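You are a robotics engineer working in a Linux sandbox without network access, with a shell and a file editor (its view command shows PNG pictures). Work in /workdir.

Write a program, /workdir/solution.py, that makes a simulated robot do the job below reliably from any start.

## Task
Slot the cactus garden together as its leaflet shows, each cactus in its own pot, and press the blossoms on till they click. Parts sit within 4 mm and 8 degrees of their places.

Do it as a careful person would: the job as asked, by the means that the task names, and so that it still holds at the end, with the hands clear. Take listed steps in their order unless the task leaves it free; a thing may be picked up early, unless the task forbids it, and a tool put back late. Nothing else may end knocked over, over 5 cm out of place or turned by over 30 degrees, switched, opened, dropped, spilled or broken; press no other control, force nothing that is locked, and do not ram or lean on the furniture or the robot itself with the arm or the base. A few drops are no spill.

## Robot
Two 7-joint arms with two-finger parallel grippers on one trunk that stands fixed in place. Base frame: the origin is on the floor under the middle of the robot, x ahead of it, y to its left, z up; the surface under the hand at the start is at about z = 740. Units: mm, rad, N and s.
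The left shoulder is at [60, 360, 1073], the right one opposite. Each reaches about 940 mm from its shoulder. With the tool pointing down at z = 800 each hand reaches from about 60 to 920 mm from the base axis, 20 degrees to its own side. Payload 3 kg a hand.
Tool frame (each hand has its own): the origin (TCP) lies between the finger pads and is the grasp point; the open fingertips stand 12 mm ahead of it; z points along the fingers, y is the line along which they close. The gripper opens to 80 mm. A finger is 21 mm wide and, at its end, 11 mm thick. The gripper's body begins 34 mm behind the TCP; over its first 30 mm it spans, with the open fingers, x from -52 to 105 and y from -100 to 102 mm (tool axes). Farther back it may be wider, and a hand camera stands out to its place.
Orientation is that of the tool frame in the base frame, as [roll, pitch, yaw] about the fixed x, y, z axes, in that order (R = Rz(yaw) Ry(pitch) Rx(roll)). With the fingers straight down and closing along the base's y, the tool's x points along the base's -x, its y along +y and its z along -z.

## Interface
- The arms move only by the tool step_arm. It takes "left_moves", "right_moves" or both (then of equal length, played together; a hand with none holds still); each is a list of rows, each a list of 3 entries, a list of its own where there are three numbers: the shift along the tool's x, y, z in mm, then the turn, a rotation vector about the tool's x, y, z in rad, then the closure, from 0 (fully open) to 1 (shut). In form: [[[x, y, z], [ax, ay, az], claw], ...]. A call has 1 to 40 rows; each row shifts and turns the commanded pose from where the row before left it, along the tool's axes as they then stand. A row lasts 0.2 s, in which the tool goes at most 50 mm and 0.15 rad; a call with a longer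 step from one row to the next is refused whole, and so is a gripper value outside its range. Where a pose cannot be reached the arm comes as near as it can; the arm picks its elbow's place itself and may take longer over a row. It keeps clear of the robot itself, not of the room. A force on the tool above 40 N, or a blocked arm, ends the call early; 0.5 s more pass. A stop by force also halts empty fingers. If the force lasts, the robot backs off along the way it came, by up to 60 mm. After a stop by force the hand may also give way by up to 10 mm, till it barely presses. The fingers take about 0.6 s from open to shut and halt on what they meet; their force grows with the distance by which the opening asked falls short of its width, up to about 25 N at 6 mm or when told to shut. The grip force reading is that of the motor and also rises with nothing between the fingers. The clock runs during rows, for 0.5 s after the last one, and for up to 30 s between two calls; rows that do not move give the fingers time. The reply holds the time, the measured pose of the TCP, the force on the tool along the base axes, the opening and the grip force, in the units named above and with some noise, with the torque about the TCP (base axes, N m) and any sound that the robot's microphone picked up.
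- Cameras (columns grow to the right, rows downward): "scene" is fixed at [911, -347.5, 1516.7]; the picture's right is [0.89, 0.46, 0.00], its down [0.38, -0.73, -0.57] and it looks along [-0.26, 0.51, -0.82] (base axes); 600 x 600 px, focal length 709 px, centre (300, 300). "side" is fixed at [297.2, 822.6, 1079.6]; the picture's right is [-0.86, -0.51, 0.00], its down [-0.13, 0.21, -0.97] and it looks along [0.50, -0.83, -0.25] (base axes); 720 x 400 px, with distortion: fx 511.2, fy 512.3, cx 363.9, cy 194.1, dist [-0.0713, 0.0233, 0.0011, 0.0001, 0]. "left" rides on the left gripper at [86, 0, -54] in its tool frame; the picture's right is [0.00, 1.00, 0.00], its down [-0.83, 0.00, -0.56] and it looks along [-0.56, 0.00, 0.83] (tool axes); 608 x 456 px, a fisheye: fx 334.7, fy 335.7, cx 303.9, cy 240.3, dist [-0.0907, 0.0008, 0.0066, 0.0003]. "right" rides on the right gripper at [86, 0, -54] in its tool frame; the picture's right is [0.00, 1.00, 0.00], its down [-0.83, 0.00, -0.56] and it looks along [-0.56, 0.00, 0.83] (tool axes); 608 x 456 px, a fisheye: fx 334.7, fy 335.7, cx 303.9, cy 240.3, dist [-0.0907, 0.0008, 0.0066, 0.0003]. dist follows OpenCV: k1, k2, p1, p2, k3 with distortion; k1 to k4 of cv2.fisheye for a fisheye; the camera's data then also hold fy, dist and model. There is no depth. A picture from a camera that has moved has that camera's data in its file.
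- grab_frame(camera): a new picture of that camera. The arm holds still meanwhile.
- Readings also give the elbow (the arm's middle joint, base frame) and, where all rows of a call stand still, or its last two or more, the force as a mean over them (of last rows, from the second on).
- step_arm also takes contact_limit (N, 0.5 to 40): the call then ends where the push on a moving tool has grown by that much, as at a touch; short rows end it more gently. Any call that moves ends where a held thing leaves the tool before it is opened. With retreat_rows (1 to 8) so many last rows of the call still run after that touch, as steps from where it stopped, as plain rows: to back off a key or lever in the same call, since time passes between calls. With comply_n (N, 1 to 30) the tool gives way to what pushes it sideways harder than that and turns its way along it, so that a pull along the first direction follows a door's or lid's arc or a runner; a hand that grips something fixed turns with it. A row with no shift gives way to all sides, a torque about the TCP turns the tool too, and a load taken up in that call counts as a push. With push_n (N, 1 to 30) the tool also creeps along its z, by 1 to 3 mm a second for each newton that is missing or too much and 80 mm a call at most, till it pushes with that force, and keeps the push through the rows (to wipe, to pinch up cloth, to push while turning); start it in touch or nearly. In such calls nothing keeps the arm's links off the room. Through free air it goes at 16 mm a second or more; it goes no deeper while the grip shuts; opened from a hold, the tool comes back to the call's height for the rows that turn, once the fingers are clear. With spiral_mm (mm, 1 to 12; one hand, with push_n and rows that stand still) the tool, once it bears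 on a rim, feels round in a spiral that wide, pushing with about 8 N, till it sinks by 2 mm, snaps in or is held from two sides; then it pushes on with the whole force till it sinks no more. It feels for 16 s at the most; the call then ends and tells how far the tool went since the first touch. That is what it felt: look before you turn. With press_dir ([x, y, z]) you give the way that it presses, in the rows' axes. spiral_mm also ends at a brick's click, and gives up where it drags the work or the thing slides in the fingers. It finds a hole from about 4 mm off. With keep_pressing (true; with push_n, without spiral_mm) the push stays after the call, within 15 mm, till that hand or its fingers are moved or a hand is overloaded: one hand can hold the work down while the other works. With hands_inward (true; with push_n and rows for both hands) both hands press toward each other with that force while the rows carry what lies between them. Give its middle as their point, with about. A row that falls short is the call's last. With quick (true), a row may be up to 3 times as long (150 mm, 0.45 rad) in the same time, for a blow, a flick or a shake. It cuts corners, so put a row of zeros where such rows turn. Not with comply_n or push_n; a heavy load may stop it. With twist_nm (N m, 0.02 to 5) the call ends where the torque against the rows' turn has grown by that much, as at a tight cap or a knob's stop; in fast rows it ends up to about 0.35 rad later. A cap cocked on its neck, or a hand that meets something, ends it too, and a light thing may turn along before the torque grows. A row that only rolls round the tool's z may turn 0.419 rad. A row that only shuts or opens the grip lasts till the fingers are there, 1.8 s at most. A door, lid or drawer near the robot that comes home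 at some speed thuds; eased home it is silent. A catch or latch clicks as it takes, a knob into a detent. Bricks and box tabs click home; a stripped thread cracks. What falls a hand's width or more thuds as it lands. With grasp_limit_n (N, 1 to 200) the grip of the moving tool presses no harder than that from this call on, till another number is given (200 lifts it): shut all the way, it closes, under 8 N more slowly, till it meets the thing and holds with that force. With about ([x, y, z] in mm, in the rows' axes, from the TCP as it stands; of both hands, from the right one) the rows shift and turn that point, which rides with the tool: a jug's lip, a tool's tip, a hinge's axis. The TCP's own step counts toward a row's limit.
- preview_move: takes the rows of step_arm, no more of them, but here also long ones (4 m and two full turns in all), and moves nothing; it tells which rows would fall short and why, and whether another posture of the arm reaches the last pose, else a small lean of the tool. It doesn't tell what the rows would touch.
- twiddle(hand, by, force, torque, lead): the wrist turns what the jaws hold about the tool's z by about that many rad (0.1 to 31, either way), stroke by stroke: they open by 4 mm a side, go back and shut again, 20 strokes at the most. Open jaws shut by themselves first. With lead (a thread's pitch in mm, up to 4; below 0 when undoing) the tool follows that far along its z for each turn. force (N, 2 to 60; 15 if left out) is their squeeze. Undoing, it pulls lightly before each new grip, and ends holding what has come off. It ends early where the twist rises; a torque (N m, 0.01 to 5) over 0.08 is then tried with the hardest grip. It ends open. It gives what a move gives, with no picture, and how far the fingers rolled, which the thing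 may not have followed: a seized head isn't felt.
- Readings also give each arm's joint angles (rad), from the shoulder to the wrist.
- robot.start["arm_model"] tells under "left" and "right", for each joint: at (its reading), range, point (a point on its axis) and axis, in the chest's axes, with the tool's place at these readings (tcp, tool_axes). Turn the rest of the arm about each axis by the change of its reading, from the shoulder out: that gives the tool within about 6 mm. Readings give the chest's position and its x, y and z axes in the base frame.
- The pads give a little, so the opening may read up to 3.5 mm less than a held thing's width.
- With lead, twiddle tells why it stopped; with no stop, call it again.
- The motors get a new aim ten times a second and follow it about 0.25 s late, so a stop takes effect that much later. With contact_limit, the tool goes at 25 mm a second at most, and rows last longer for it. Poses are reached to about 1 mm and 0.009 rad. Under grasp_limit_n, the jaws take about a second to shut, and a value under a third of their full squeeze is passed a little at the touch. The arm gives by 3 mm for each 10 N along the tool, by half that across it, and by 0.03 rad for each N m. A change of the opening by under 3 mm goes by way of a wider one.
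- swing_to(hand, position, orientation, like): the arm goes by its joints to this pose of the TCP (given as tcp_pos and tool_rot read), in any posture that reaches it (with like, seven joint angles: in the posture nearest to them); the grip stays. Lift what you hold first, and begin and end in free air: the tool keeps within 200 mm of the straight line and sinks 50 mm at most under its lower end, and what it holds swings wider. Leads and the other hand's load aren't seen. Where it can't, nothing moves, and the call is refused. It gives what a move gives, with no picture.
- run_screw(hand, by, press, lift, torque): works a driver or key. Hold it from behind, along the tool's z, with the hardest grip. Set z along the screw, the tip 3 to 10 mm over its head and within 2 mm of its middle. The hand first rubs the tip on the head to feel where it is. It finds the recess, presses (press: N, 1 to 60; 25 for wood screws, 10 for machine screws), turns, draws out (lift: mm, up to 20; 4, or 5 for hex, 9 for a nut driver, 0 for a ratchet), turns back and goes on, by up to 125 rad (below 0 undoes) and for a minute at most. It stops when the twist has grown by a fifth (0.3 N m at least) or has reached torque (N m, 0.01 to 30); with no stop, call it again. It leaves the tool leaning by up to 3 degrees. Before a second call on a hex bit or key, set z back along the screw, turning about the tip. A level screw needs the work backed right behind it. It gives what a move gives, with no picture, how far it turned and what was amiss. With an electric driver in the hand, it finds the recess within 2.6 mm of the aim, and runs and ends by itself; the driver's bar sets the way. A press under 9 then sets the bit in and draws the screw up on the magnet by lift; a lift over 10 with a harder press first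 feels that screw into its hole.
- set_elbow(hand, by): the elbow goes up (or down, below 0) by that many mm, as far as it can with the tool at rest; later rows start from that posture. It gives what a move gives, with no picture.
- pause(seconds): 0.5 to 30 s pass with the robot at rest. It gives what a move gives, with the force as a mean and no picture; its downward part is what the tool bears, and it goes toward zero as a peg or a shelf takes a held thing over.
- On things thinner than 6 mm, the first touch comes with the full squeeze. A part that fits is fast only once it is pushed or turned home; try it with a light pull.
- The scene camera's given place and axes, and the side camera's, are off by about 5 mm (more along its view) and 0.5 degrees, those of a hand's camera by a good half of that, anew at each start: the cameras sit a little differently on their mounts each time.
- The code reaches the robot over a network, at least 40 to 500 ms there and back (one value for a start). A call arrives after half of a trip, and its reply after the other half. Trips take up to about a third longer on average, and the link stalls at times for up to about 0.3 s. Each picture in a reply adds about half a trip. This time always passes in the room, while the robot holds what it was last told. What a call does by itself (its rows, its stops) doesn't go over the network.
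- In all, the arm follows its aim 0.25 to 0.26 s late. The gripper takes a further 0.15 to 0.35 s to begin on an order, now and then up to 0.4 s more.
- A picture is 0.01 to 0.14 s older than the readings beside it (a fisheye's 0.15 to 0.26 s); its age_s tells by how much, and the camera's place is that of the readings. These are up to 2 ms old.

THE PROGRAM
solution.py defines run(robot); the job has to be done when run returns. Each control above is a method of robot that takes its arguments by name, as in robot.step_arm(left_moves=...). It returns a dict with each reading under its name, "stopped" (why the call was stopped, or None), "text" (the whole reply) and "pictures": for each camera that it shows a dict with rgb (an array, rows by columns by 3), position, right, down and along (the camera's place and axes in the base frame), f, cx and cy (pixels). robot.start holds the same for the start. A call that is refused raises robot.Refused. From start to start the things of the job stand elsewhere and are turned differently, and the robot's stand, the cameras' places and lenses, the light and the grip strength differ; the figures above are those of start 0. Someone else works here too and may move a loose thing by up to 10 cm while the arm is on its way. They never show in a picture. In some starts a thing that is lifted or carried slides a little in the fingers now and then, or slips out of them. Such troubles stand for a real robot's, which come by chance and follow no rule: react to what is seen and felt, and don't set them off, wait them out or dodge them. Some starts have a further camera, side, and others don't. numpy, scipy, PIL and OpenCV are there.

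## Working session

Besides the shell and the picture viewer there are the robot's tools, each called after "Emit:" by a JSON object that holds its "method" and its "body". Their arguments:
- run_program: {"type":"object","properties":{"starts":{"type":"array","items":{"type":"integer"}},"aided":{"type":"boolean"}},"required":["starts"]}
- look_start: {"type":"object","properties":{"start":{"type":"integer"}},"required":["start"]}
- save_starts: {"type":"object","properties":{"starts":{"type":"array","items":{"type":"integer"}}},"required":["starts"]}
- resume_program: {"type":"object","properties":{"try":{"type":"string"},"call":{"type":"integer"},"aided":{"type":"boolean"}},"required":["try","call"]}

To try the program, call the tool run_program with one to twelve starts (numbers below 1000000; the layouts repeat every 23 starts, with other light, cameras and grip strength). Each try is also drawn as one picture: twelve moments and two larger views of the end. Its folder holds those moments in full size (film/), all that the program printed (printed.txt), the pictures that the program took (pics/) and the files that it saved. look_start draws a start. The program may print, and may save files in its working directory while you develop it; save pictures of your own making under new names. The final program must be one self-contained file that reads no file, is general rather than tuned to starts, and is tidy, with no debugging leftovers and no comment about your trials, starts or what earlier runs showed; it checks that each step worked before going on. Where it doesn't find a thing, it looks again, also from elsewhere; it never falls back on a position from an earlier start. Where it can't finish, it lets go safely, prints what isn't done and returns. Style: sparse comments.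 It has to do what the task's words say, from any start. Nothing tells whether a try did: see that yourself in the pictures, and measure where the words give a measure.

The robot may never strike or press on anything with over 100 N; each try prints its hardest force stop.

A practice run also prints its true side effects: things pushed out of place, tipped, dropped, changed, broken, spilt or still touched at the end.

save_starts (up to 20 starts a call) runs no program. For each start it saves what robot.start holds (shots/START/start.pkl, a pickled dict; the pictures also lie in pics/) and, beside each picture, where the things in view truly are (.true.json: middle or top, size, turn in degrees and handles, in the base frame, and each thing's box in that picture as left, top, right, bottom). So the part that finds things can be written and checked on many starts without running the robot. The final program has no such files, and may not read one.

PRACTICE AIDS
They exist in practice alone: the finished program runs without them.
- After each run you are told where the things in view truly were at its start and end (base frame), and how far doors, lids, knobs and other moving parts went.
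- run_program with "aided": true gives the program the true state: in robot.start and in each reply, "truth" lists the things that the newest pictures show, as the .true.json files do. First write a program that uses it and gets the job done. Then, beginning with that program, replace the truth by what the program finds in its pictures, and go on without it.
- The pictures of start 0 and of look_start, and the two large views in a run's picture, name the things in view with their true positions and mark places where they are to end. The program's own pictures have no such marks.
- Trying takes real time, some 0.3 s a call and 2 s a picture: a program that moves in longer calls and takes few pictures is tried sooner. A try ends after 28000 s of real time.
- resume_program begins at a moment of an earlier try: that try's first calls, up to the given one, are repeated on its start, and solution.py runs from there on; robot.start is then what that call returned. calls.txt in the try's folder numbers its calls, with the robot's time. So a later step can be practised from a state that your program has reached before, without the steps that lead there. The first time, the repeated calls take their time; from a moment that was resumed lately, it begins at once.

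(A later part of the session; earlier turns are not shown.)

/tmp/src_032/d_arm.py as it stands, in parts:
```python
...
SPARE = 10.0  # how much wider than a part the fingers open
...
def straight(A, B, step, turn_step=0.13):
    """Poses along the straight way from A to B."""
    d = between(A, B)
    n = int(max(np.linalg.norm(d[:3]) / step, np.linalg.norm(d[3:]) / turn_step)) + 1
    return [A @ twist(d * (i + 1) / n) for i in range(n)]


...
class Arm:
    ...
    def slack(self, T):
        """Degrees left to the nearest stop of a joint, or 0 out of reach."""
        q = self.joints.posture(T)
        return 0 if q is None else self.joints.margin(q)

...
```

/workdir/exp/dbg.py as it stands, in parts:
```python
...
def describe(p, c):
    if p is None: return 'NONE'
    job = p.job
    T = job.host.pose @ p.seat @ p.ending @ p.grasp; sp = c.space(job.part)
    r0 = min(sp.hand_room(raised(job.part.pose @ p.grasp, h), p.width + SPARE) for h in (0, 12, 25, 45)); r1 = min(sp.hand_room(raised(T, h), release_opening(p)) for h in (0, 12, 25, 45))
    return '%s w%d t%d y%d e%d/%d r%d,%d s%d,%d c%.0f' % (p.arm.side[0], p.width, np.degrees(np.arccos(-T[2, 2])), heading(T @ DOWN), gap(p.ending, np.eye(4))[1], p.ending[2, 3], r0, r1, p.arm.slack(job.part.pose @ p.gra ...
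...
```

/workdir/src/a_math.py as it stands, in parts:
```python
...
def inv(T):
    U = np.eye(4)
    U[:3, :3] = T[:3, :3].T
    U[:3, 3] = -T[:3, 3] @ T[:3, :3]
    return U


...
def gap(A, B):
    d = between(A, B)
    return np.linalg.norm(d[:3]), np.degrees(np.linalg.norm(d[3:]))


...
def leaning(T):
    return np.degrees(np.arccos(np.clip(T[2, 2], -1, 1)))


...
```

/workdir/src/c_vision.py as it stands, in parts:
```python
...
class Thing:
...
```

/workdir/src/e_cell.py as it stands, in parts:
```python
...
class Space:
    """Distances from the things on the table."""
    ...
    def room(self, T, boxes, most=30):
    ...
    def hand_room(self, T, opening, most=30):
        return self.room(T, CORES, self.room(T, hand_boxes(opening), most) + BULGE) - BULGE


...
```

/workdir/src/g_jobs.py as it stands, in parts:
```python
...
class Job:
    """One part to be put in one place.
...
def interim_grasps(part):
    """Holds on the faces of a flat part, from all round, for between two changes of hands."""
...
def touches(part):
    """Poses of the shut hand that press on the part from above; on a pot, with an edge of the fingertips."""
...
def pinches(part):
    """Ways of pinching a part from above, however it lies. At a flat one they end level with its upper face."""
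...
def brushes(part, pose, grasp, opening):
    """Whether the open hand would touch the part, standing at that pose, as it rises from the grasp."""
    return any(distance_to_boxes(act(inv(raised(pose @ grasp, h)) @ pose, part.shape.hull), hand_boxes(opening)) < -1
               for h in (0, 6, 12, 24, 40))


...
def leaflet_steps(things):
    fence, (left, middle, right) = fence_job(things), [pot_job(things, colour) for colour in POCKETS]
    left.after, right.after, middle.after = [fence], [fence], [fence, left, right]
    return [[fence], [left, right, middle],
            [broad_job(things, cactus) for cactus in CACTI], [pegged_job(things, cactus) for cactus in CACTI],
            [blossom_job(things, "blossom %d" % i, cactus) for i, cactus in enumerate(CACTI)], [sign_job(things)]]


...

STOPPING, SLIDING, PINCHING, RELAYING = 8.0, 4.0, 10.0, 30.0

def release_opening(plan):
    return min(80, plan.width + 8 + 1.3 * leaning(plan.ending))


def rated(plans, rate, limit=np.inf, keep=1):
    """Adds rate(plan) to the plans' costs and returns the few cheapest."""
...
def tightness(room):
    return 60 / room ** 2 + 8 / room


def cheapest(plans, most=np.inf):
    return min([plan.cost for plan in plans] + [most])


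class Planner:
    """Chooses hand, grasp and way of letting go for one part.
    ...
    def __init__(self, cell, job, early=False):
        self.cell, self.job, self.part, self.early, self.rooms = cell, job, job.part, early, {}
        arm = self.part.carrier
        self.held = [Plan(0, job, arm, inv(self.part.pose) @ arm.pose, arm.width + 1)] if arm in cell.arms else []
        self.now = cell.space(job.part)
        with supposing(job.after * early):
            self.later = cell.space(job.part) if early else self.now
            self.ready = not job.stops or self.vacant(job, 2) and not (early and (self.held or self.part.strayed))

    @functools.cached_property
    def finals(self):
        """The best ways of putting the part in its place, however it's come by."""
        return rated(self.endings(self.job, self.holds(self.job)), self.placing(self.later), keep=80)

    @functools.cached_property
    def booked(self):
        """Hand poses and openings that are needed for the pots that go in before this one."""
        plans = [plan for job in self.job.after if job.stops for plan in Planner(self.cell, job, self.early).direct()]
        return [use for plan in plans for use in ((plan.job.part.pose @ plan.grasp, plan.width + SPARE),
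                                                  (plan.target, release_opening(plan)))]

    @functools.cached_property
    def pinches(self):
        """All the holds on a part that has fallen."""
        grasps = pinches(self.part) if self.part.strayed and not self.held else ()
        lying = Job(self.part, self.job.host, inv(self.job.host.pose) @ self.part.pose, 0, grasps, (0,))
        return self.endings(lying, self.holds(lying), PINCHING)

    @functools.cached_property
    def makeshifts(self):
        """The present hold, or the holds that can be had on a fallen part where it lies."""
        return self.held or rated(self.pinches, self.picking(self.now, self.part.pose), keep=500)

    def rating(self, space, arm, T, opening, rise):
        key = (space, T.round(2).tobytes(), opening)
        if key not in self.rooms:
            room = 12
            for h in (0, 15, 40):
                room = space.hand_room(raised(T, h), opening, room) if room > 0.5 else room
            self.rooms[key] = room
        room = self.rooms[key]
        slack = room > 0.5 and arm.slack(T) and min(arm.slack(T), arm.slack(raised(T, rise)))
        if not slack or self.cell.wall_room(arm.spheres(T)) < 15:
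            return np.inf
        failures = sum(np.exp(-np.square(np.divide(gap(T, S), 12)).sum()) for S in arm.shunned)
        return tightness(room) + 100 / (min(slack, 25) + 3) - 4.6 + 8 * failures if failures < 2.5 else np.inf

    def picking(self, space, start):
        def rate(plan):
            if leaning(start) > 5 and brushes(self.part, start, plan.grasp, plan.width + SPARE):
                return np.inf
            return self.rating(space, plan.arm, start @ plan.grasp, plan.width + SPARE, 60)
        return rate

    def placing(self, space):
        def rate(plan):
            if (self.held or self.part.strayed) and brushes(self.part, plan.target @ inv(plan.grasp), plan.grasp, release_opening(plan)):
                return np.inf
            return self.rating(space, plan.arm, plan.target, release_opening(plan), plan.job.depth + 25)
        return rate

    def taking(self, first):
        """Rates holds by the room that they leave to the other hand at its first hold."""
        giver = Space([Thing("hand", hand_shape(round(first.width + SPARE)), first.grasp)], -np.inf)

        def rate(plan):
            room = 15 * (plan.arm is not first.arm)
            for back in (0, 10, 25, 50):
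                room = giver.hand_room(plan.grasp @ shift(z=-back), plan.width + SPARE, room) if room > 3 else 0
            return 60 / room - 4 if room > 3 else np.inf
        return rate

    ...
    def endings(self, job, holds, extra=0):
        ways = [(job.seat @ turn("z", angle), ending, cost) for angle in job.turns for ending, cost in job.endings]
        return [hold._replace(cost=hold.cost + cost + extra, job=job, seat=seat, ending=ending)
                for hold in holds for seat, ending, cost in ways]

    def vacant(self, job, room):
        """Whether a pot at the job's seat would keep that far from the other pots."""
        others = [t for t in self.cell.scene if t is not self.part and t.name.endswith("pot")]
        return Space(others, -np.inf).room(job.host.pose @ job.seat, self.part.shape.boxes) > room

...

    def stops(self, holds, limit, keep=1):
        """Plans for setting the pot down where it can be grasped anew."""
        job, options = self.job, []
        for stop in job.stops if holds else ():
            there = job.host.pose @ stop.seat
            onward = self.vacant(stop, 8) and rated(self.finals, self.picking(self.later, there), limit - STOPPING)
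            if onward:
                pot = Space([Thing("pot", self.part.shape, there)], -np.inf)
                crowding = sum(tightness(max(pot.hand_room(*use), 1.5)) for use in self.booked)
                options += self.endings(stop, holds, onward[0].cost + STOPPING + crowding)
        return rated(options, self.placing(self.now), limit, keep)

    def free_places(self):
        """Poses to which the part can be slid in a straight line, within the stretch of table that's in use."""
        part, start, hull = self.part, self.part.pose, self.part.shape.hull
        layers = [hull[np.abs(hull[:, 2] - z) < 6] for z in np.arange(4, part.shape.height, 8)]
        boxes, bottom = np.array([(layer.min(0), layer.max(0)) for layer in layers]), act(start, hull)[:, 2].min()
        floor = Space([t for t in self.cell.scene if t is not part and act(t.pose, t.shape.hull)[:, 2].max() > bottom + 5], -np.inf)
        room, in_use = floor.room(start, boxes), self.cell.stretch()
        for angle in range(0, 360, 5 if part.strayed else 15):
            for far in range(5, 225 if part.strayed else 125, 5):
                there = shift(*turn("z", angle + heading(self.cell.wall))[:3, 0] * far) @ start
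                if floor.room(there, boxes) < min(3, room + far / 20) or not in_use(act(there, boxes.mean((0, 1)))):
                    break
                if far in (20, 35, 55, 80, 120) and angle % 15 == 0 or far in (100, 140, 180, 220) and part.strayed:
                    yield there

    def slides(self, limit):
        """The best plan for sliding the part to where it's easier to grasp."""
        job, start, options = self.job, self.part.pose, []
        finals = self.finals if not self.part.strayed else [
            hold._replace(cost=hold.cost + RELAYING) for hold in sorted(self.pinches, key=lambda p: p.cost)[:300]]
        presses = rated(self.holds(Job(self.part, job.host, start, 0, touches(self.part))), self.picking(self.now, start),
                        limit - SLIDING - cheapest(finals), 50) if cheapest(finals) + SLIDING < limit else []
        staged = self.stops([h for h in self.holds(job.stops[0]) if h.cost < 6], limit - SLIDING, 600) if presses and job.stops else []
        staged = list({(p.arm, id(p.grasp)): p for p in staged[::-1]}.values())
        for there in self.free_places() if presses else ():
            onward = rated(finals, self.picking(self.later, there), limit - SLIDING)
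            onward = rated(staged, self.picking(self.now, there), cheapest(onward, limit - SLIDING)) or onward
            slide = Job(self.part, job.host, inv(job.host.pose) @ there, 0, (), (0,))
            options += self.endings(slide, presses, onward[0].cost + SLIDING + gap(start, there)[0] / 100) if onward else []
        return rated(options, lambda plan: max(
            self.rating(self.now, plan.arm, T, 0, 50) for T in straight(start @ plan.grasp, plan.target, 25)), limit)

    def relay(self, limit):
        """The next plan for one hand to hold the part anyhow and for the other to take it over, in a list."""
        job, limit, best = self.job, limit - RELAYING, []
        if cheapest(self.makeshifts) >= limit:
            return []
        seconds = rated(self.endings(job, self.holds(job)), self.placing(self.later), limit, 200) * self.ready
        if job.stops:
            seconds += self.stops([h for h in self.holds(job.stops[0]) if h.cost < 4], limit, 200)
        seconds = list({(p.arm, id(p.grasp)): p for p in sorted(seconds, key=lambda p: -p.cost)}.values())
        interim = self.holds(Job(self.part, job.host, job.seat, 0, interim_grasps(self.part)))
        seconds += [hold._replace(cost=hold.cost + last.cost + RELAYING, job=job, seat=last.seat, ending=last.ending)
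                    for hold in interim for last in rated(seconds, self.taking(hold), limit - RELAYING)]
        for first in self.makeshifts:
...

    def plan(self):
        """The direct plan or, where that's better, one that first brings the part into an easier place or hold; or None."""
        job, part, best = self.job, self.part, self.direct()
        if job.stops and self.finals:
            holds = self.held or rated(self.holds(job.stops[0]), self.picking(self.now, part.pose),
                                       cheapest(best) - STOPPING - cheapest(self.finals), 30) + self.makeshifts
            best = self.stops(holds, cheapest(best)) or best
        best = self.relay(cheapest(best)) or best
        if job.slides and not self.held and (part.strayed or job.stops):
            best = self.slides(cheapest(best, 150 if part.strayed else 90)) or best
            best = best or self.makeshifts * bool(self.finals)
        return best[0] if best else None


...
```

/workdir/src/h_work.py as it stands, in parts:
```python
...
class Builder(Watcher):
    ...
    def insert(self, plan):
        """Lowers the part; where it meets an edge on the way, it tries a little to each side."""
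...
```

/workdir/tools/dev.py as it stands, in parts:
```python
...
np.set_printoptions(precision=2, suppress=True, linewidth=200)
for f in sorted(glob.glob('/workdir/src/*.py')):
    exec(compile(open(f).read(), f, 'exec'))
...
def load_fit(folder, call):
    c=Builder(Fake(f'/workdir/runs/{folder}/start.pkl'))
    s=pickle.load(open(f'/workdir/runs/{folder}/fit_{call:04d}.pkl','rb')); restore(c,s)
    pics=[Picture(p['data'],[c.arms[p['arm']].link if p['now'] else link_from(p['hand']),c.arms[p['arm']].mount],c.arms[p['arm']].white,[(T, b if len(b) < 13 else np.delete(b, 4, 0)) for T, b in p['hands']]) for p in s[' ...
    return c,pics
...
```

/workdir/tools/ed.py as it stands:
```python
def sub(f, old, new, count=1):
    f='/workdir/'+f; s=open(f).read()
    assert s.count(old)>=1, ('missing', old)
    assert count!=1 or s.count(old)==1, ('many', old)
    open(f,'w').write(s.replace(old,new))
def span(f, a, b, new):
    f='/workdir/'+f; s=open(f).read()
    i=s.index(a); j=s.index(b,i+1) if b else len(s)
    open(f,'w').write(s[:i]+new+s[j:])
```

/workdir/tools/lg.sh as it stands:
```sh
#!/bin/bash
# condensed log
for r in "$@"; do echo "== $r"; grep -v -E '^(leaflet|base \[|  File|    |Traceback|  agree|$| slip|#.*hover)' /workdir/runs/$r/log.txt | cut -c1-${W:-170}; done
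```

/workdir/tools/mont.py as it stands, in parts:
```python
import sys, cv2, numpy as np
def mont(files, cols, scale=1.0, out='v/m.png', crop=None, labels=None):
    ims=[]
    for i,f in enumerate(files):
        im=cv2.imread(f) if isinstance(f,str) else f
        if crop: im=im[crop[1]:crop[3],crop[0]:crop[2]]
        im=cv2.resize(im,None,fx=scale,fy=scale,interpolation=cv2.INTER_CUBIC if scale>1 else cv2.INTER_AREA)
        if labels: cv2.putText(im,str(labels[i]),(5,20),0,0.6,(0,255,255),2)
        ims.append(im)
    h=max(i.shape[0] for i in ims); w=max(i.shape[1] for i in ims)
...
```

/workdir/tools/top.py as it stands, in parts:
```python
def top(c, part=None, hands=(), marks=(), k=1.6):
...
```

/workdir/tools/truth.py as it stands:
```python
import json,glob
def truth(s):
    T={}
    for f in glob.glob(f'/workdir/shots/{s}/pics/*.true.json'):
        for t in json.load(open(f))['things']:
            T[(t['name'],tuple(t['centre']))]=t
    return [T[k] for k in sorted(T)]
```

```bash
cd /workdir; export OMP_NUM_THREADS=1 OPENBLAS_NUM_THREADS=1; cat > /tmp/t1.py <<'E'
exec(open('/workdir/tools/dev.py').read())
def jobs_of(c):
    return {j.part.name: j for js in leaflet_steps(c.things) for j in js}
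c, pics = load_fit('034_start27', 73); job = jobs_of(c)['cream pot']; part = job.part
P = Planner(c, job, True); t0 = time.time()
ms = [m for m in P.makeshifts if abs(m.grasp[0,1])>0.9]
print(len(ms), len([m for m in P.pinches if abs(m.grasp[0,1])>0.9]))
for m in sorted(ms, key=lambda m: m.grasp[2,2])[:12]:
    T = part.pose @ m.grasp
    print(m.arm.side, round(m.cost,1), round(m.width,1), 'z in part', m.grasp[:3,2], 'y', m.grasp[:3,1], 'p', m.grasp[:3,3])
print('all')
for m in sorted([m for m in P.pinches if abs(m.grasp[0,1])>0.9], key=lambda m: m.grasp[2,2])[:400:10]:
    T = part.pose @ m.grasp
    print(m.arm.side, round(m.cost,1), round(m.width,1), 'z in part', m.grasp[:3,2], 'p', m.grasp[:3,3], 'room', round(P.now.hand_room(T, m.width+SPARE),1), 'slack', round(m.arm.slack(T)), 'brush', brushes(part, part.pose, m.grasp, m.width+SPARE))
print([describe(p,c) for p in P.stops(P.makeshifts, np.inf)])
exec(open('/workdir/tools/top.py').read())
top(c, part, [], [])
E
python3 /tmp/t1.py; cat tools/top.py
```

```text
1 1262
right 60.0 37.8 z in part [-0.   -0.64  0.77] y [-1.  0.  0.] p [-0.   19.01 -9.45]
all
left 30.1 45.0 z in part [-0.   -0.5  -0.87] p [ 0.   31.4  33.79] room -20.3 slack 46 brush False
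left 22.7 45.0 z in part [-0.   -0.5  -0.87] p [ 0.   13.32 35.67] room -26.0 slack 45 brush False
left 21.5 45.0 z in part [-0.   -0.5  -0.87] p [-0.   -9.36 29.56] room -49.0 slack 43 brush False
left 27.0 45.0 z in part [-0.   -0.5  -0.87] p [-0.   -9.36 40.63] room -32.7 slack 44 brush False
left 21.9 45.0 z in part [-0.   -0.5  -0.87] p [-0.    7.33 36.35] room -25.3 slack 44 brush False
left 23.6 45.0 z in part [-0.   -0.5  -0.87] p [-0.   20.61 26.16] room -29.8 slack 45 brush False
right 25.2 45.0 z in part [-0.   -0.5  -0.87] p [-0.   21.82 39.32] room -20.3 slack 0 brush False
right 22.2 45.0 z in part [-0.   -0.5  -0.87] p [ 0.    0.73 35.98] room -38.5 slack 0 brush False
right 23.8 45.0 z in part [-0.   -0.5  -0.87] p [  0.   -21.95  29.88] room -61.5 slack 0 brush False
right 27.2 45.0 z in part [-0.   -0.5  -0.87] p [ 0.    3.23 40.31] room -22.8 slack 0 brush False
right 22.4 45.0 z in part [-0.   -0.5  -0.87] p [ 0.   19.32 34.99] room -25.3 slack 0 brush False
left 28.8 45.0 z in part [-0.   -0.64 -0.77] p [ 0.   27.65 20.59] room -29.5 slack 56 brush False
left 28.7 45.0 z in part [-0.   -0.64 -0.77] p [ 0.   16.59 41.49] room -23.2 slack 54 brush False
left 24.5 45.0 z in part [-0.   -0.64 -0.77] p [-0.   -8.17 37.55] room -28.9 slack 51 brush False
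right 24.8 45.0 z in part [-0.   -0.64 -0.77] p [-0.   23.46 24.11] room -30.1 slack 0 brush False
right 27.6 45.0 z in part [-0.   -0.64 -0.77] p [ 0.    9.4  41.44] room -26.3 slack 0 brush False
right 23.8 45.0 z in part [-0.   -0.64 -0.77] p [  0.   -15.35  37.51] room -36.0 slack 0 brush False
left 20.6 45.0 z in part [-0.   -0.64 -0.77] p [ 0.   -5.49 32.22] room -28.4 slack 52 brush False
left 24.1 45.0 z in part [-0.   -0.64 -0.77] p [ 0.   26.97 36.82] room -20.1 slack 55 brush False
right 23.8 45.0 z in part [-0.   -0.64 -0.77] p [  0.   -15.35  37.51] room -27.1 slack 0 brush False
right 19.9 45.0 z in part [-0.   -0.64 -0.77] p [ 0.    1.69 32.25] room -29.0 slack 0 brush False
right 26.1 45.0 z in part [-0.   -0.64 -0.77] p [ 0.   31.17 33.3 ] room -20.1 slack 0 brush False
left 24.8 45.0 z in part [-0.   -0.77 -0.64] p [ 0.   29.71 26.62] room -21.9 slack 59 brush False
left 23.4 45.0 z in part [-0.   -0.77 -0.64] p [-0.    7.52 38.68] room -31.2 slack 52 brush False
right 28.0 45.0 z in part [-0.   -0.77 -0.64] p [ 0.   33.54 29.83] room -18.0 slack 0 brush False
right 20.1 45.0 z in part [-0.   -0.77 -0.64] p [ 0.   11.58 34.42] room -31.5 slack 0 brush False
left 21.1 45.0 z in part [-0.   -0.77 -0.64] p [  0.   -15.28  34.89] room -32.1 slack 51 brush False
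left 23.2 45.0 z in part [-0.   -0.77 -0.64] p [ 0.   29.76 34.33] room -18.4 slack 50 brush False
right 24.8 45.0 z in part [-0.   -0.77 -0.64] p [-0.   -9.91 39.39] room -29.4 slack 0 brush False
right 18.5 45.0 z in part [-0.   -0.77 -0.64] p [ 0.   16.79 31.12] room -30.0 slack 0 brush False
left 22.1 37.8 z in part [-0.   -0.87 -0.5 ] p [ 0.   30.95  9.76] room -14.3 slack 50 brush False
left 19.7 45.0 z in part [-0.   -0.87 -0.5 ] p [ 0.   25.63 31.51] room -20.3 slack 49 brush False
left 20.5 45.0 z in part [-0.   -0.87 -0.5 ] p [-0.   -9.25 36.19] room -41.5 slack 50 brush False
right 23.9 45.0 z in part [-0.   -0.87 -0.5 ] p [ 0.   29.96 34.01] room -16.5 slack 0 brush False
right 23.0 45.0 z in part [-0.   -0.87 -0.5 ] p [ 0.   -3.18 39.69] room -37.5 slack 0 brush False
left 18.4 45.0 z in part [-0.   -0.87 -0.5 ] p [ 0.   16.88 32.66] room -26.9 slack 40 brush False
left 22.1 37.8 z in part [-0.   -0.87 -0.5 ] p [ 0.   30.95  9.76] room -14.3 slack 33 brush False
right 21.0 45.0 z in part [-0.   -0.87 -0.5 ] p [-0.   22.94 36.16] room -21.5 slack 0 brush False
right 18.4 37.8 z in part [-0.   -0.87 -0.5 ] p [-0.   21.83 10.7 ] room -23.5 slack 6 brush False
left 16.6 45.0 z in part [-0.   -0.94 -0.34] p [ 0.   18.14 31.57] room -22.0 slack 18 brush False
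[]
def top(c, part=None, hands=(), marks=(), k=1.6):
    B = inv(c.things['base'].pose); im = np.full((int(420*k), int(800*k), 3), 255, np.uint8)
    def px(p): q = act(B, p); return np.c_[(400 - q[:, 1]) * k, (230 - q[:, 0]) * k].astype(int)
    for t in c.scene:
        pts = act(t.pose, t.shape.hull); pts = pts[pts[:, 2] < 890]; pts = pts[np.argsort(pts[:, 2])]
        for (x, y), z in zip(px(pts), pts[:, 2]):
            cv2.circle(im, (int(x), int(y)), 1, (0, 0, 255) if t is part else (180, 180, 180) if z < 770 else (0, 140, 0) if z < 820 else (255, 100, 0), -1)
    for T, w in hands:
        for b in hand_boxes(w): cv2.polylines(im, [cv2.convexHull(px(act(T, lattice(*b.T))))], True, (200, 0, 200))
    for m in marks: cv2.circle(im, tuple(int(a) for a in px(m[None])[0]), 3, (0, 0, 0), -1)
    return im
```

```bash
cd /workdir; W=130 tools/lg.sh 034_start31 | grep -v -E '^ (pick|width|insert|placed|in hand)|^#|inspect' | sed -n 1,200p
```

```text
== 034_start31
blue pot r w65 t7 y-6 e0/0 r4,10 s23,39 c24 @[-36  82]/-29 
blue pot r w52 t8 y150 e0/0 r30,9 s26,19 c13 @[-36  96]/-29 HELD
INJECT blue pot True [728.4  128.62 870.  ]
  TRUE SLIDE 48 blue pot [-1.89 -3.37 88.72] 61.4
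TROUBLE the blue pot has slipped out of the hand
  look for blue pot None [0.62 0.61 0.4  0.39 0.36 0.31] [744.92 114.17 757.2 ] 1
  closer 0.73 [746.3  114.41 756.74] 0
blue pot [-0.7 -0.6  0.7] 0.5
blue pot l w45 t22 y61 e0/0 r8,8 s46,50 c18 @[-36  96]/-29 
blue pot l w44 t21 y60 e0/0 r30,9 s48,51 c12 @[-36  96]/-29 HELD
blue pot l w53 t0 y1 e0/0 r0,3 s29,47 c5 
cream pot r w0 t24 y-60 e0/0 r14,18 s29,40 c24 SLIDE [-15 -53] 
 touch [-0.18  0.05 -0.57] False
 slid [ 0.46 -0.71  0.57  0.03  0.09  0.1 ] 
cream pot r w53 t8 y166 e0/0 r11,10 s22,51 c18 @[-36 -96]/-15 
cream pot r w52 t8 y166 e0/0 r17,11 s26,51 c16 @[-36 -96]/-15 HELD
cream pot l w53 t38 y-178 e0/0 r-11,6 s42,37 c8 
orange pot l w0 t21 y-43 e0/0 r14,15 s31,39 c22 SLIDE [-14  14] 
 touch [ 0.66 -0.05 -1.56] False
 slid [ 3.18 -2.68  0.73  0.12 -0.18 -0.03] 
orange pot l w53 t0 y1 e0/0 r7,14 s8,32 c13 
blue pot l w53 t0 y-178 e0/0 r0,5 s29,47 c3 
cream pot l w53 t38 y-178 e0/0 r-11,6 s42,37 c8 
orange pot l w53 t0 y1 e0/0 r7,14 s8,32 c13 
fence r w5 t7 y91 e0/0 r19,19 s60,22 c1 
fence r w5 t7 y91 e0/0 r30,19 s64,22 c0 HELD
blue pot l w53 t0 y1 e0/0 r11,4 s53,47 c3 
blue pot l w52 t0 y1 e0/0 r27,4 s59,47 c5 HELD
cream pot l w53 t37 y-178 e0/0 r12,6 s43,37 c8 
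cream pot l w52 t37 y-178 e0/0 r30,7 s45,37 c1 HELD
orange pot l w53 t0 y1 e0/0 r7,9 s8,33 c13 
orange pot l w52 t1 y1 e0/0 r22,11 s12,34 c0 HELD
broad tall l w5 t0 y-89 e0/0 r12,30 s34,35 c0 
broad tall l w5 t0 y-89 e0/0 r30,30 s34,35 c0 HELD
INJECT broad tall True [653.76 142.66 880.  ]
  TRUE SLIDE 304 broad tall [-67.89 -36.81 107.02] 14.6
TROUBLE the broad tall has slipped out of the hand
  look for broad tall None [0.53 0.48 0.34 0.32 0.32 0.31] [635.96 101.11 761.88] 94
  closer 0.66 [638.42 101.05 757.88] 90
broad tall [ 0.5  0.3 -0.1] lean 90 true 90 at [624.0, 45.0, 758.0]
broad tall r w28 t70 y-178 e0/0 r4,8 s51,33 c26 
 short by [0.54 0.34 4.85] 
broad tall l w5 t179 y-173 e0/0 r-53,-297 s39,0 c60 HELD
refused it found no way there; nothing moved left [ 661.34   -4.14 1095.08] [ 424.    424.55 1011.37] [330. 293. 216. 103.  47.  2
refused it found no way there; nothing moved left [ 676.12   24.77 1095.08] [ 424.    424.55 1011.37] [330. 295. 263. 188. 117.  3
refused it found no way there; nothing moved left [ 691.93  -15.19 1141.72] [ 424.    424.55 1011.37] [330. 300. 267. 187. 120.  2
refused it found no way there; nothing moved left [ 702.12    3.61 1141.72] [ 424.    424.55 1011.37] [330. 298. 268. 203. 134.  4
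refused it found no way there; nothing moved left [ 705.27   24.77 1141.72] [ 424.    424.55 1011.37] [330. 295. 265. 210. 145.  6
 meeting [ 0.68  0.1   0.13  0.51 -0.31  0.29]
broad tall r w5 t0 y90 e0/0 r-53,30 s11,37 c30 HELD
SWING [ 0.29  0.   -0.3  -0.    0.02  0.   -0.02] [1.23 0.17]
 meeting [ 0.77  0.11 -0.68  0.1  -0.25  0.06]
broad tall r w5 t0 y90 e0/0 r30,30 s53,37 c0 HELD
INJECT broad tall True [668.76 142.94 980.  ]
  TRUE SLIDE 392 broad tall [-214.52   33.51  -77.78] 14.2
TROUBLE the broad tall has slipped out of the hand
SWING [-0.53 -0.    0.53  0.   -0.01 -0.01  0.01] [1.16 0.25]
  look for broad tall None [0.34 0.31 0.3  0.28 0.27 0.26] [604.6  179.67 816.74] 112
  closer 0.5 [638.78 212.15 776.97] 106
broad tall [-0.9  0.7 -0.2] lean 106 true 106 at [682.0, 176.0, 761.0]
broad tall NONE 
broad paddle l w5 t8 y-88 e0/0 r15,21 s56,16 c2 
broad paddle l w5 t8 y-88 e0/0 r30,21 s57,16 c2 HELD
refused it found no way there; nothing moved right [ 605.2  -189.43  888.07] [ 424.06 -423.58 1011.04] [259. 204. 150.  94.  51.  
 observer away
broad round l w5 t0 y-88 e0/0 r13,18 s63,49 c0 
broad round l w5 t0 y-88 e0/0 r30,18 s64,49 c0 HELD
broad tall l w28 t20 y-46 e0/0 r4,4 s38,38 c55 @[-73 219]/154 
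broad tall r w5 t0 y91 e0/0 r-70,30 s0,37 c30 HELD
 meeting [-0.52  0.18 -0.14  0.48  0.88  0.47]
broad tall r w5 t0 y91 e0/0 r30,30 s23,37 c0 HELD
pegged tall r w5 t0 y-178 e0/24 r9,6 s51,37 c4 
pegged tall r w5 t0 y1 e0/24 r30,7 s51,37 c4 HELD
INJECT pegged tall True [683.17 158.03 910.  ]
  TRUE SLIDE 545 pegged tall [ 36.48 -62.98  91.95] 14.6
TROUBLE the pegged tall has slipped out of the hand
  look for pegged tall None [0.4  0.38 0.35 0.31 0.28 0.28] [644.35 175.86 765.78] 95
  closer 0.61 [648.6  176.02 751.48] 82
pegged tall [ 0.3 -0.2  0.2] lean 82 true 82 at [660.0, 116.0, 760.0]
pegged tall l w31 t47 y-165 e0/0 r1,1 s44,44 c136 @[-63 183]/-43 
TROUBLE missed the pegged tall
pegged tall r w31 t38 y-166 e0/0 r3,3 s44,44 c106 @[-63 183]/-42 
  wide pegged tall [1.   1.36] [ 3.41 -5.06  6.71 -1.81 -1.96 -1.01]
pegged tall l w5 t90 y1 e0/24 r-143,-8 s23,19 c66 HELD
 meeting [-0.74 -0.11 -1.32  2.04  1.26 -0.46]
pegged tall r w5 t0 y1 e0/24 r30,6 s32,37 c34 HELD
 meeting [-0.23  0.01  0.6   0.11  0.17  0.15]
pegged tall r w5 t0 y-178 e0/24 r30,7 s57,37 c4 HELD
refused it found no way there; nothing moved right [ 715.13   -5.33 1020.  ] [636.85 -36.42 989.1 ] [332. 310. 287. 300. 346. 302.
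pegged paddle r w5 t0 y0 e0/24 r5,6 s49,49 c7 
pegged paddle r w5 t0 y0 e0/24 r30,6 s50,49 c4 HELD
pegged round r w5 t7 y-179 e0/24 r15,4 s36,26 c7 
pegged round r w5 t7 y-179 e0/24 r30,4 s36,26 c6 HELD
blossom 0 r w22 t0 y90 e0/0 r3,7 s59,16 c9 
SWING [-0.02  0.    0.07  0.03  0.31 -0.01 -0.28] [2.13 0.31]
blossom 0 r w24 t1 y150 e0/0 r30,6 s63,18 c3 HELD
INJECT blossom 0 True [ 764.93 -246.09  810.  ]
  TRUE SLIDE 746 blossom 0 [-30.22  -7.97  40.9 ] 33.8
TROUBLE the blossom 0 has slipped out of the hand
  look for blossom 0 None [0.4  0.37 0.36 0.36 0.32 0.31] [ 776.16 -207.4   775.84] 168
  closer 0.47 [ 778.41 -207.81  776.24] 180
blossom 0 [-0.6  0.2  0.2] lean 180 true 180 at [779.0, -208.0, 769.0]
blossom 0 r w0 t0 y-25 e0/0 r14,14 s40,41 c52 SLIDE [-100   -8] 
 touch [ 0.76  0.24 -0.72] False
TROUBLE the blossom 0 is not to be seen in its place
  look for blossom 0 None [0.35 0.35 0.34 0.34 0.33 0.33] [ 800.92 -211.64  750.3 ] 89
  closer 0.39 [ 800.89 -211.68  750.72] 85
blossom 0 [-0.4 -0.8  0.3] lean 85 true 87 at [806.0, -216.0, 751.0]
blossom 0 r w0 t17 y-11 e0/0 r9,20 s43,39 c53 SLIDE [-48 -27] 
 touch [ 1.    0.01 -1.15] False
TROUBLE the blossom 0 is not to be seen in its place
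  look for blossom 0 None [0.36 0.35 0.34 0.33 0.33 0.31] [ 816.05 -229.87  752.82] 167
  closer 0.42 [ 814.07 -229.61  753.92] 180
blossom 0 [-0.9 -0.6 -0.1] lean 180 true 180 at [815.0, -229.0, 747.0]
blossom 0 r w0 t0 y-4 e0/0 r10,7 s25,30 c55 SLIDE [-80   1] 
 touch [ 0.34  0.25 -1.23] False
  wide blossom 0 [1.   1.24] [-1.26  2.68  1.53 -1.32 -0.14 -0.32]
TROUBLE the blossom 0 is not to be seen in its place
  look for blossom 0 None [0.34 0.32 0.32 0.32 0.31 0.3 ] [ 811.15 -270.57  750.03] 73
  closer 0.39 [ 812.92 -271.6   751.14] 90
blossom 0 [-0.8 -0.6  0.1] lean 90 true 87 at [814.0, -264.0, 751.0]
blossom 0 r w13 t14 y-2 e0/0 r6,6 s44,44 c62 @[-355  -92]/-2 
  wide blossom 0 [1.   1.05] [-4.17  4.71  0.79  4.12  0.64  1.57]
  wide blossom 0 [1.   1.03] [ 4.02 -4.06  0.09  1.71  0.88 -2.09]
blossom 0 l w22 t14 y-89 e0/0 r-60,6 s0,55 c43 HELD
 meeting [-0.96 -0.32  1.06 -0.12 -0.9   0.01]
 short by [  2.43  -0.88 -10.58  -0.05  -0.23  -0.13] 
TROUBLE the left hand did not get hold of the blossom 0
blossom 0 NONE HELD
TROUBLE the blossom 0 had to be set down
  look for blossom 0 None [0.42 0.42 0.39 0.38 0.38 0.37] [ 750.49 -260.89  761.1 ] 0
  closer 0.48 [ 750.26 -260.73  761.86] 0
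blossom 0 [-0.7  0.3 -0.1] 29.3
blossom 0 r w22 t0 y90 e0/0 r4,7 s36,16 c7 
blossom 0 r w23 t1 y-154 e0/0 r30,6 s34,17 c3 HELD
INJECT blossom 0 True [ 765.14 -261.09  810.  ]
  TRUE SLIDE 934 blossom 0 [ 2.23  2.86 32.72] 32.0
TROUBLE the blossom 0 has slipped out of the hand
  look for blossom 0 None [0.42 0.42 0.42 0.42 0.4  0.39] [ 763.29 -259.65  761.05] 0
  closer 0.47 [ 763.43 -259.78  760.65] 0
blossom 0 [-0.6  0.2 -1.3] -29.5
blossom 0 r w22 t0 y90 e0/0 r2,7 s47,16 c11 
blossom 0 r w23 t1 y-149 e0/0 r30,6 s48,19 c3 HELD
blossom 1 r w22 t0 y90 e0/0 r3,10 s57,37 c7 
blossom 1 r w24 t0 y92 e0/0 r25,10 s63,36 c0 HELD
blossom 2 r w22 t0 y90 e0/0 r3,10 s59,50 c7 
SWING [-0.01 -0.    0.06  0.03  0.29 -0.01 -0.26] [0.66 0.43]
blossom 2 r w24 t1 y90 e0/0 r30,10 s57,50 c0 HELD
sign l w66 t52 y-179 e0/0 r5,4 s23,50 c10 
sign l w65 t52 y-179 e0/0 r22,4 s27,50 c3 HELD
INJECT sign True [654.6 217.7 830. ]
  TRUE SLIDE 1066 sign [ -5.01 -61.05  88.84] 75.0
TROUBLE the sign has slipped out of the hand
  look for sign None [0.44 0.37 0.37 0.37 0.35 0.34] [642.11 137.56 770.82] 177
  closer 0.64 [639.46 131.18 770.73] 180
sign [ 0.4  0.2 -0.8] lean 180 true 180 at [639.0, 131.0, 756.0]
sign l w5 t40 y69 e0/0 r4,4 s54,54 c62 @[-76 138]/4 
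sign r w66 t52 y-179 e0/4 r-165,5 s0,46 c38 HELD
 meeting [-0.05  0.12 -0.07 -0.54  0.08 -0.4 ]
sign r w65 t52 y-179 e0/4 r30,5 s31,46 c6 HELD
  TRUE SLIDE 1139 sign [ 0.81 -3.63  0.2 ] 64.9
  wide sign [1.   1.03] [-3.94 -2.07 -1.12  0.42 -4.02  0.11]
  wide sign [1.   1.11] [-2.51  0.28  0.24  0.43 10.73  2.37]
 examined sign 2 [-1.91  0.15 -0.01  0.33 10.4   1.88]
sign NONE 
 examined sign 2 [-0.09  0.85  0.04 -0.08  0.68 -0.69]
```

```bash
cd /workdir; export OMP_NUM_THREADS=1 OPENBLAS_NUM_THREADS=1; cp -r src bak/src_034; cat > /tmp/e.py <<'E'
import sys; sys.path.insert(0,'/workdir/tools'); from ed import *
g='src/g_jobs.py'
sub(g, '''STOPPING, SLIDING, PINCHING, RELAYING = 8.0, 4.0, 10.0, 30.0''', '''STOPPING, SLIDING, DRAGGING, PINCHING, RELAYING = 8.0, 4.0, 30.0, 10.0, 30.0''')
sub(g, '''            self.ready = not job.stops or self.vacant(job, 2) and not (early and (self.held or self.part.strayed))''',
 '''            self.ready = not job.stops or self.vacant(job, 2) and not (early and (self.held or self.part.strayed))''')
sub(g, '''        return Space(others, -np.inf).room(job.host.pose @ job.seat, self.part.shape.boxes) > room''',
 '''        return bool(Space(others, -np.inf).room(job.host.pose @ job.seat, self.part.shape.boxes) > room)''')
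sub(g, '''    def rating(self, space, arm, T, opening, rise):''', '''    @functools.cached_property
    def stations(self):
        """The pot's stops that are of use, each with what it costs to go on from there."""
        stations = []
        for stop in self.job.stops:
            there = stop.host.pose @ stop.seat
            onward = self.vacant(stop, 8) and rated(self.finals, self.picking(self.later, there))
            if onward:
                pot = Space([Thing("pot", self.part.shape, there)], -np.inf)
                crowding = sum(tightness(max(pot.hand_room(*use), 1.5)) for use in self.booked)
                stations.append((stop, onward[0].cost + STOPPING + crowding))
        return stations

    @functools.cached_property
    def takers(self):
        """Holds for a hand that takes the part over, each with what it costs to go on from there."""
        job = self.job
        plans = rated(self.endings(job, self.holds(job)) * self.ready, self.placing(self.later), keep=200)
        plans = distinct(plans + self.staged(4, np.inf, 200))
        interim = self.holds(Job(self.part, job.host, job.seat, 0, interim_grasps(self.part)))
        return plans + [hold._replace(cost=hold.cost + last.cost + RELAYING, job=job, seat=last.seat, ending=last.ending)
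                        for hold in interim for last in rated(plans, self.taking(hold))]

    def rating(self, space, arm, T, opening, rise):''')
span(g, '''    def picking(self, space, start):''', '''    def taking(self, first):''', '''    def picking(self, space, start):
        def rate(plan):
            cost = self.rating(space, plan.arm, start @ plan.grasp, plan.width + SPARE, 60)
            awkward = cost < np.inf and leaning(start) > 5
            return np.inf if awkward and brushes(self.part, start, plan.grasp, plan.width + SPARE) else cost
        return rate

    def placing(self, space):
        def rate(plan):
            target, opening = plan.target, release_opening(plan)
            cost = self.rating(space, plan.arm, target, opening, plan.job.depth + 25)
            awkward = cost < np.inf and (self.held or self.part.strayed)
            return np.inf if awkward and brushes(self.part, target @ inv(plan.grasp), plan.grasp, opening) else cost
        return rate

''')
span(g, '''    def stops(self, holds, limit, keep=1):''', '''    def free_places(self):''', '''    def stops(self, holds, limit, keep=1):
        """Plans for setting the pot down where it can be grasped anew."""
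        options = [plan for stop, cost in (self.stations if holds else ()) for plan in self.endings(stop, holds, cost)]
        return rated(options, self.placing(self.now), limit, keep)

    def staged(self, dearest, limit, keep):
        """Plans that lead to a stop from the pot's good grasps."""
        holds = self.holds(self.job.stops[0]) if self.job.stops else []
        return self.stops([hold for hold in holds if hold.cost < dearest], limit, keep)

    def onward(self, hold):
        """What it costs at least to go on from the hold."""
        holds = [hold._replace(cost=0)]
        cost = cheapest(rated(self.endings(self.job, holds) * self.ready, self.placing(self.later)))
        cost = cheapest(self.stops(holds, cost), cost) - RELAYING
        return cheapest(rated(self.takers, self.taking(hold), cost), cost) + RELAYING

''')
span(g, '''    def slides(self, limit):''', '''    def plan(self):''', '''    def slides(self, limit):
        """The best plan for sliding the part to where it's easier to grasp."""
        job, start, finals, options = self.job, self.part.pose, self.finals, []
        toll = DRAGGING if self.part.strayed else SLIDING
        if self.part.strayed:
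            some = np.random.default_rng(0).permutation(len(self.pinches))[:300]
            finals = finals * self.ready + rated([self.pinches[i] for i in some], self.onward, limit - toll, 100)
        spare = limit - toll - cheapest(finals)
        pressing = Job(self.part, job.host, start, 0, touches(self.part) if spare > 0 else ())
        presses = rated(self.holds(pressing), self.picking(self.now, start), spare, 50)
        staged = distinct(self.staged(6, limit - toll, 600)) if presses else []
        for there in self.free_places() if presses else ():
            onward = rated(finals, self.picking(self.later, there), limit - toll)
            onward = rated(staged, self.picking(self.now, there), cheapest(onward, limit - toll)) or onward
            slide = Job(self.part, job.host, inv(job.host.pose) @ there, 0, (), (0,))
            options += self.endings(slide, presses, onward[0].cost + toll + gap(start, there)[0] / 100) if onward else []
        return rated(options, lambda plan: max(
            self.rating(self.now, plan.arm, T, 0, 50) for T in straight(start @ plan.grasp, plan.target, 25)), limit)

    def relay(self, limit):
        """The next plan for one hand to hold the part anyhow and for the other to take it over, in a list."""
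        limit, best = limit - RELAYING, []
        for first in self.makeshifts:
            for second in rated(self.takers, self.taking(first), limit - first.cost) if first.cost < limit else ():
                limit = first.cost + second.cost
                best = [(second if self.held else first)._replace(cost=limit + RELAYING)]
        return best

''')
sub(g, '''def cheapest(plans, most=np.inf):''', '''def distinct(plans):
    """The cheapest plan for each hold."""
    return list({(p.arm, id(p.grasp)): p for p in sorted(plans, key=lambda p: -p.cost)}.values())


def cheapest(plans, most=np.inf):''')
sub(g, "best = self.slides(cheapest(best, 150 if part.strayed else 90)) or best", "best = self.slides(cheapest(best, 200 if part.strayed else 90)) or best")
E
python3 /tmp/e.py; cat tools/ed.py; grep -n "def taking" -B3 -A3 src/g_jobs.py; grep -n "def free_places\|def plan" src/g_jobs.py
cat > /tmp/t2.py <<'E'
exec(open('/workdir/tools/dev.py').read())
def jobs_of(c):
    return {j.part.name: j for js in leaflet_steps(c.things) for j in js}
def go(c, name, early=False):
    job = jobs_of(c)[name]; P = Planner(c, job, early); t0 = time.time(); p = P.plan()
    print('==', name, len(P.pinches), len(P.makeshifts), describe(p, c), p and p.job is job, round(time.time() - t0), flush=True)
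for call in (67, 118): go(load_fit('034_start27', call)[0], 'cream pot', True)
E
python3 /tmp/t2.py
```

```text
def sub(f, old, new, count=1):
    f='/workdir/'+f; s=open(f).read()
    assert s.count(old)>=1, ('missing', old)
    assert count!=1 or s.count(old)==1, ('many', old)
    open(f,'w').write(s.replace(old,new))
def span(f, a, b, new):
    f='/workdir/'+f; s=open(f).read()
    i=s.index(a); j=s.index(b,i+1) if b else len(s)
    open(f,'w').write(s[:i]+new+s[j:])
309-            return np.inf if awkward and brushes(self.part, target @ inv(plan.grasp), plan.grasp, opening) else cost
310-        return rate
311-
312:    def taking(self, first):
313-        """Rates holds by the room that they leave to the other hand at its first hold."""
314-        giver = Space([Thing("hand", hand_shape(round(first.width + SPARE)), first.grasp)], -np.inf)
315-
363:    def free_places(self):
406:    def plan(self):
== cream pot 2958 311 l w0 t14 y-131 e0/0 r13,30 s47,39 c74 SLIDE [-77  22] False 31
== cream pot 2958 357 l w0 t14 y-145 e0/0 r13,17 s48,44 c77 SLIDE [-34  10] False 33
```

```bash
cd /workdir; export OMP_NUM_THREADS=1 OPENBLAS_NUM_THREADS=1; ls runs/034_start31/*.pkl | sed 's/.*\///' | tr '\n' ' '; echo; grep -n "^#" runs/034_start31/log.txt | grep -v hover | tr '\n' ';'; cat tools/plans.py; python3 tools/reach.py
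```

```text
fit_0030.pkl fit_0033.pkl fit_0038.pkl fit_0070.pkl fit_0073.pkl fit_0077.pkl fit_0089.pkl fit_0093.pkl fit_0101.pkl fit_0105.pkl fit_0108.pkl fit_0113.pkl fit_0116.pkl fit_0119.pkl fit_0131.pkl fit_0135.pkl fit_0143.pkl fit_0148.pkl fit_0151.pkl fit_0156.pkl fit_0160.pkl fit_0164.pkl fit_0176.pkl fit_0180.pkl fit_0188.pkl fit_0193.pkl fit_0198.pkl fit_0209.pkl fit_0213.pkl fit_0221.pkl fit_0227.pkl fit_0231.pkl fit_0242.pkl fit_0246.pkl fit_0254.pkl fit_0259.pkl fit_0262.pkl fit_0275.pkl fit_0279.pkl fit_0287.pkl fit_0291.pkl fit_0294.pkl fit_0325.pkl fit_0328.pkl fit_0331.pkl fit_0350.pkl fit_0357.pkl fit_0372.pkl fit_0382.pkl fit_0408.pkl fit_0412.pkl fit_0415.pkl fit_0428.pkl fit_0432.pkl fit_0441.pkl fit_0444.pkl fit_0447.pkl fit_0458.pkl fit_0462.pkl fit_0470.pkl fit_0475.pkl fit_0478.pkl fit_0493.pkl fit_0503.pkl fit_0516.pkl fit_0520.pkl fit_0528.pkl fit_0532.pkl fit_0535.pkl fit_0567.pkl fit_0571.pkl fit_0575.pkl fit_0589.pkl fit_0594.pkl fit_0609.pkl fit_0616.pkl fit_0631.pkl fit_0638.pkl fit_0653.pkl fit_0657.pkl fit_0665.pkl fit_0670.pkl fit_0673.pkl fit_0684.pkl fit_0688.pkl fit_0696.pkl fit_0701.pkl fit_0704.pkl fit_0716.pkl fit_0720.pkl fit_0728.pkl fit_0733.pkl fit_0737.pkl fit_0766.pkl fit_0769.pkl fit_0772.pkl fit_0777.pkl fit_0795.pkl fit_0799.pkl fit_0804.pkl fit_0809.pkl fit_0827.pkl fit_0831.pkl fit_0836.pkl fit_0841.pkl fit_0859.pkl fit_0862.pkl fit_0865.pkl fit_0880.pkl fit_0887.pkl fit_0919.pkl fit_0922.pkl fit_0925.pkl fit_0954.pkl fit_0957.pkl fit_0960.pkl fit_0973.pkl fit_0977.pkl fit_0985.pkl fit_0990.pkl fit_0993.pkl fit_1005.pkl fit_1009.pkl fit_1017.pkl fit_1022.pkl fit_1026.pkl fit_1038.pkl fit_1042.pkl fit_1050.pkl fit_1054.pkl fit_1058.pkl fit_1086.pkl fit_1089.pkl fit_1093.pkl fit_1107.pkl fit_1114.pkl fit_1128.pkl fit_1132.pkl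 fit_1148.pkl fit_1156.pkl fit_1162.pkl fit_1169.pkl mark_0030.pkl mark_0049.pkl mark_0095.pkl mark_0137.pkl mark_0182.pkl mark_0188.pkl mark_0215.pkl mark_0221.pkl mark_0248.pkl mark_0254.pkl mark_0281.pkl mark_0287.pkl mark_0305.pkl mark_0393.pkl mark_0408.pkl mark_0434.pkl mark_0441.pkl mark_0464.pkl mark_0470.pkl mark_0522.pkl mark_0528.pkl mark_0546.pkl mark_0580.pkl mark_0659.pkl mark_0665.pkl mark_0690.pkl mark_0696.pkl mark_0722.pkl mark_0728.pkl mark_0747.pkl mark_0777.pkl mark_0809.pkl mark_0841.pkl mark_0891.pkl mark_0900.pkl mark_0935.pkl mark_0979.pkl mark_0985.pkl mark_1011.pkl mark_1017.pkl mark_1044.pkl mark_1050.pkl mark_1067.pkl mark_1134.pkl mark_1156.pkl mark_1162.pkl start.pkl 
4:#30 surveyed t=59 cpu=22;15:#49 trouble t=124 cpu=34;84:#188 fence done t=459 cpu=99;101:#221 blue pot done t=537 cpu=115;118:#254 cream pot done t=602 cpu=124;135:#287 orange pot done t=663 cpu=130;145:#305 trouble t=705 cpu=135;175:#393 trouble t=910 cpu=168;182:#408 broad tall done t=948 cpu=196;200:#441 broad paddle done t=1037 cpu=201;216:#470 broad round done t=1095 cpu=206;237:#528 broad tall done t=1241 cpu=237;247:#546 trouble t=1286 cpu=244;257:#580 trouble t=1381 cpu=270;285:#665 pegged tall done t=1593 cpu=303;301:#696 pegged paddle done t=1658 cpu=310;317:#728 pegged round done t=1728 cpu=315;329:#747 trouble t=1782 cpu=323;340:#777 trouble t=1884 cpu=382;351:#809 trouble t=1978 cpu=407;363:#841 trouble t=2077 cpu=438;381:#891 trouble t=2198 cpu=464;384:#900 trouble t=2223 cpu=468;398:#935 trouble t=2310 cpu=484;418:#985 blossom 0 done t=2425 cpu=506;435:#1017 blossom 1 done t=2494 cpu=513;453:#1050 blossom 2 done t=2563 cpu=521;463:#1067 trouble t=2607 cpu=525;501:#1156 sign done t=2825 cpu=554;505:#1162 sign done t=2845 cpu=559;exec(open('/workdir/tools/offline.py').read())
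def log(*a): pass
def simulate(c, only_pots=False, thresh=9):
    th=c.things; groups=leaflet_steps(th); out=[]; worst=0
    f=th['fence']
    def rooms(d): return min(map(int,d.split(' r')[1].split()[0].split(','))) if d!='NONE' else -9
    worst=30
    for j in 2*groups[1]:
        for k in range(3):
            later=[t for t in c.scene if t is not f and not (t.carrier is th['base'] and t.name.endswith('pot'))]+[Thing('f',f.shape,th['base'].pose@groups[0][0].seat)]
            p=Planner(c,j,True).plan()
            if not p or p.job.depth: break
            d=describe(p,c); worst=min(worst,rooms(d))
            out.append('PRE '+p.job.part.name[0]+': '+d); p.job.part.put(p.job.host.pose@p.seat,carrier=th['base'] if p.width else None)
    for g in groups[:2] if only_pots else groups:
        done=set()
        for j in 2*easiest_order(c,g):
            if j in done: continue
            for k in range(4):
                p=Planner(c,j).plan(); d=describe(p,c); worst=min(worst,rooms(d))
                if not p or p.job is not j or rooms(d)<5 or j.stops: out.append(j.part.name+': '+d)
                if p: j.part.put(j.host.pose@p.seat)
                if p and p.job is j: done.add(j)
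                if not p or p.job is j: break
    return worst,out
if __name__=='__main__':
    for n in map(int,sys.argv[2:]):
        c=fake_cell(n); t0=time.time()
        w,out=simulate(c,sys.argv[1]=='pots')
        print(n,'%.0fs'%(time.time()-t0),'W',w,' | '.join(out),flush=True)
== 032_start25 blossom 0 14196 0 NONE None 28
== 032_start27 pegged tall 494 3 r w67 t0 y18 e0/0 r4,4 s15,15 c92 @[  21 -162]/-163 False 24
== 032_start29 pegged tall 494 0 NONE None 28
== 032_start31 pegged round 324 0 NONE None 25
== 032_start31 pegged tall 4338 429 r w5 t19 y-177 e0/12 r13,12 s27,57 c17 True 4
```

```bash
cd /workdir; export OMP_NUM_THREADS=1 OPENBLAS_NUM_THREADS=1; mkdir -p /tmp/old; sed 's#/workdir/src/#/workdir/bak/src_034/#' tools/dev.py > /tmp/old/dev.py; sed 's#/workdir/tools/dev.py#/tmp/old/dev.py#' tools/reach.py > /tmp/old/reach.py; (python3 /tmp/old/reach.py > /tmp/old/out.txt 2>&1 &) ; cat > /tmp/t2.py <<'E'
exec(open('/workdir/tools/dev.py').read())
def jobs_of(c):
    return {j.part.name: j for js in leaflet_steps(c.things) for j in js}
def go(c, name, early=False):
    job = jobs_of(c)[name]; P = Planner(c, job, early); t0 = time.time(); p = P.plan()
    print('==', name, len(P.pinches), len(P.makeshifts), describe(p, c), p and p.job is job, round(time.time() - t0), flush=True)
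for call in (766, 795, 827, 859): go(load_fit('034_start31', call)[0], 'blossom 0')
go(load_fit('034_start31', 408)[0], 'broad tall')
go(load_fit('034_start31', 567)[0], 'pegged tall')
E
python3 /tmp/t2.py; sleep 20; cat /tmp/old/out.txt
```

```text
== blossom 0 14046 500 r w21 t7 y-16 e0/0 r6,6 s30,30 c57 @[-290  -58]/-125 False 20
== blossom 0 8928 0 NONE None 15
== blossom 0 14046 67 r w22 t22 y170 e0/0 r6,6 s42,42 c68 @[-313  -94]/-118 False 15
== blossom 0 8876 208 r w0 t10 y177 e0/0 r12,10 s30,29 c62 SLIDE [-55   1] False 24
== broad tall 1366 0 NONE None 27
== pegged tall 5108 8 l w31 t47 y-165 e0/0 r1,1 s44,44 c136 @[-63 183]/-43 False 14
== 032_start25 blossom 0 14196 0 NONE None 21
== 032_start27 pegged tall 494 3 r w67 t0 y18 e0/0 r4,4 s15,15 c92 @[  21 -162]/-163 False 25
== 032_start29 pegged tall 494 0 NONE None 23
== 032_start31 pegged round 324 0 NONE None 20
== 032_start31 pegged tall 4338 429 r w5 t19 y-177 e0/12 r13,12 s27,57 c17 True 5
```

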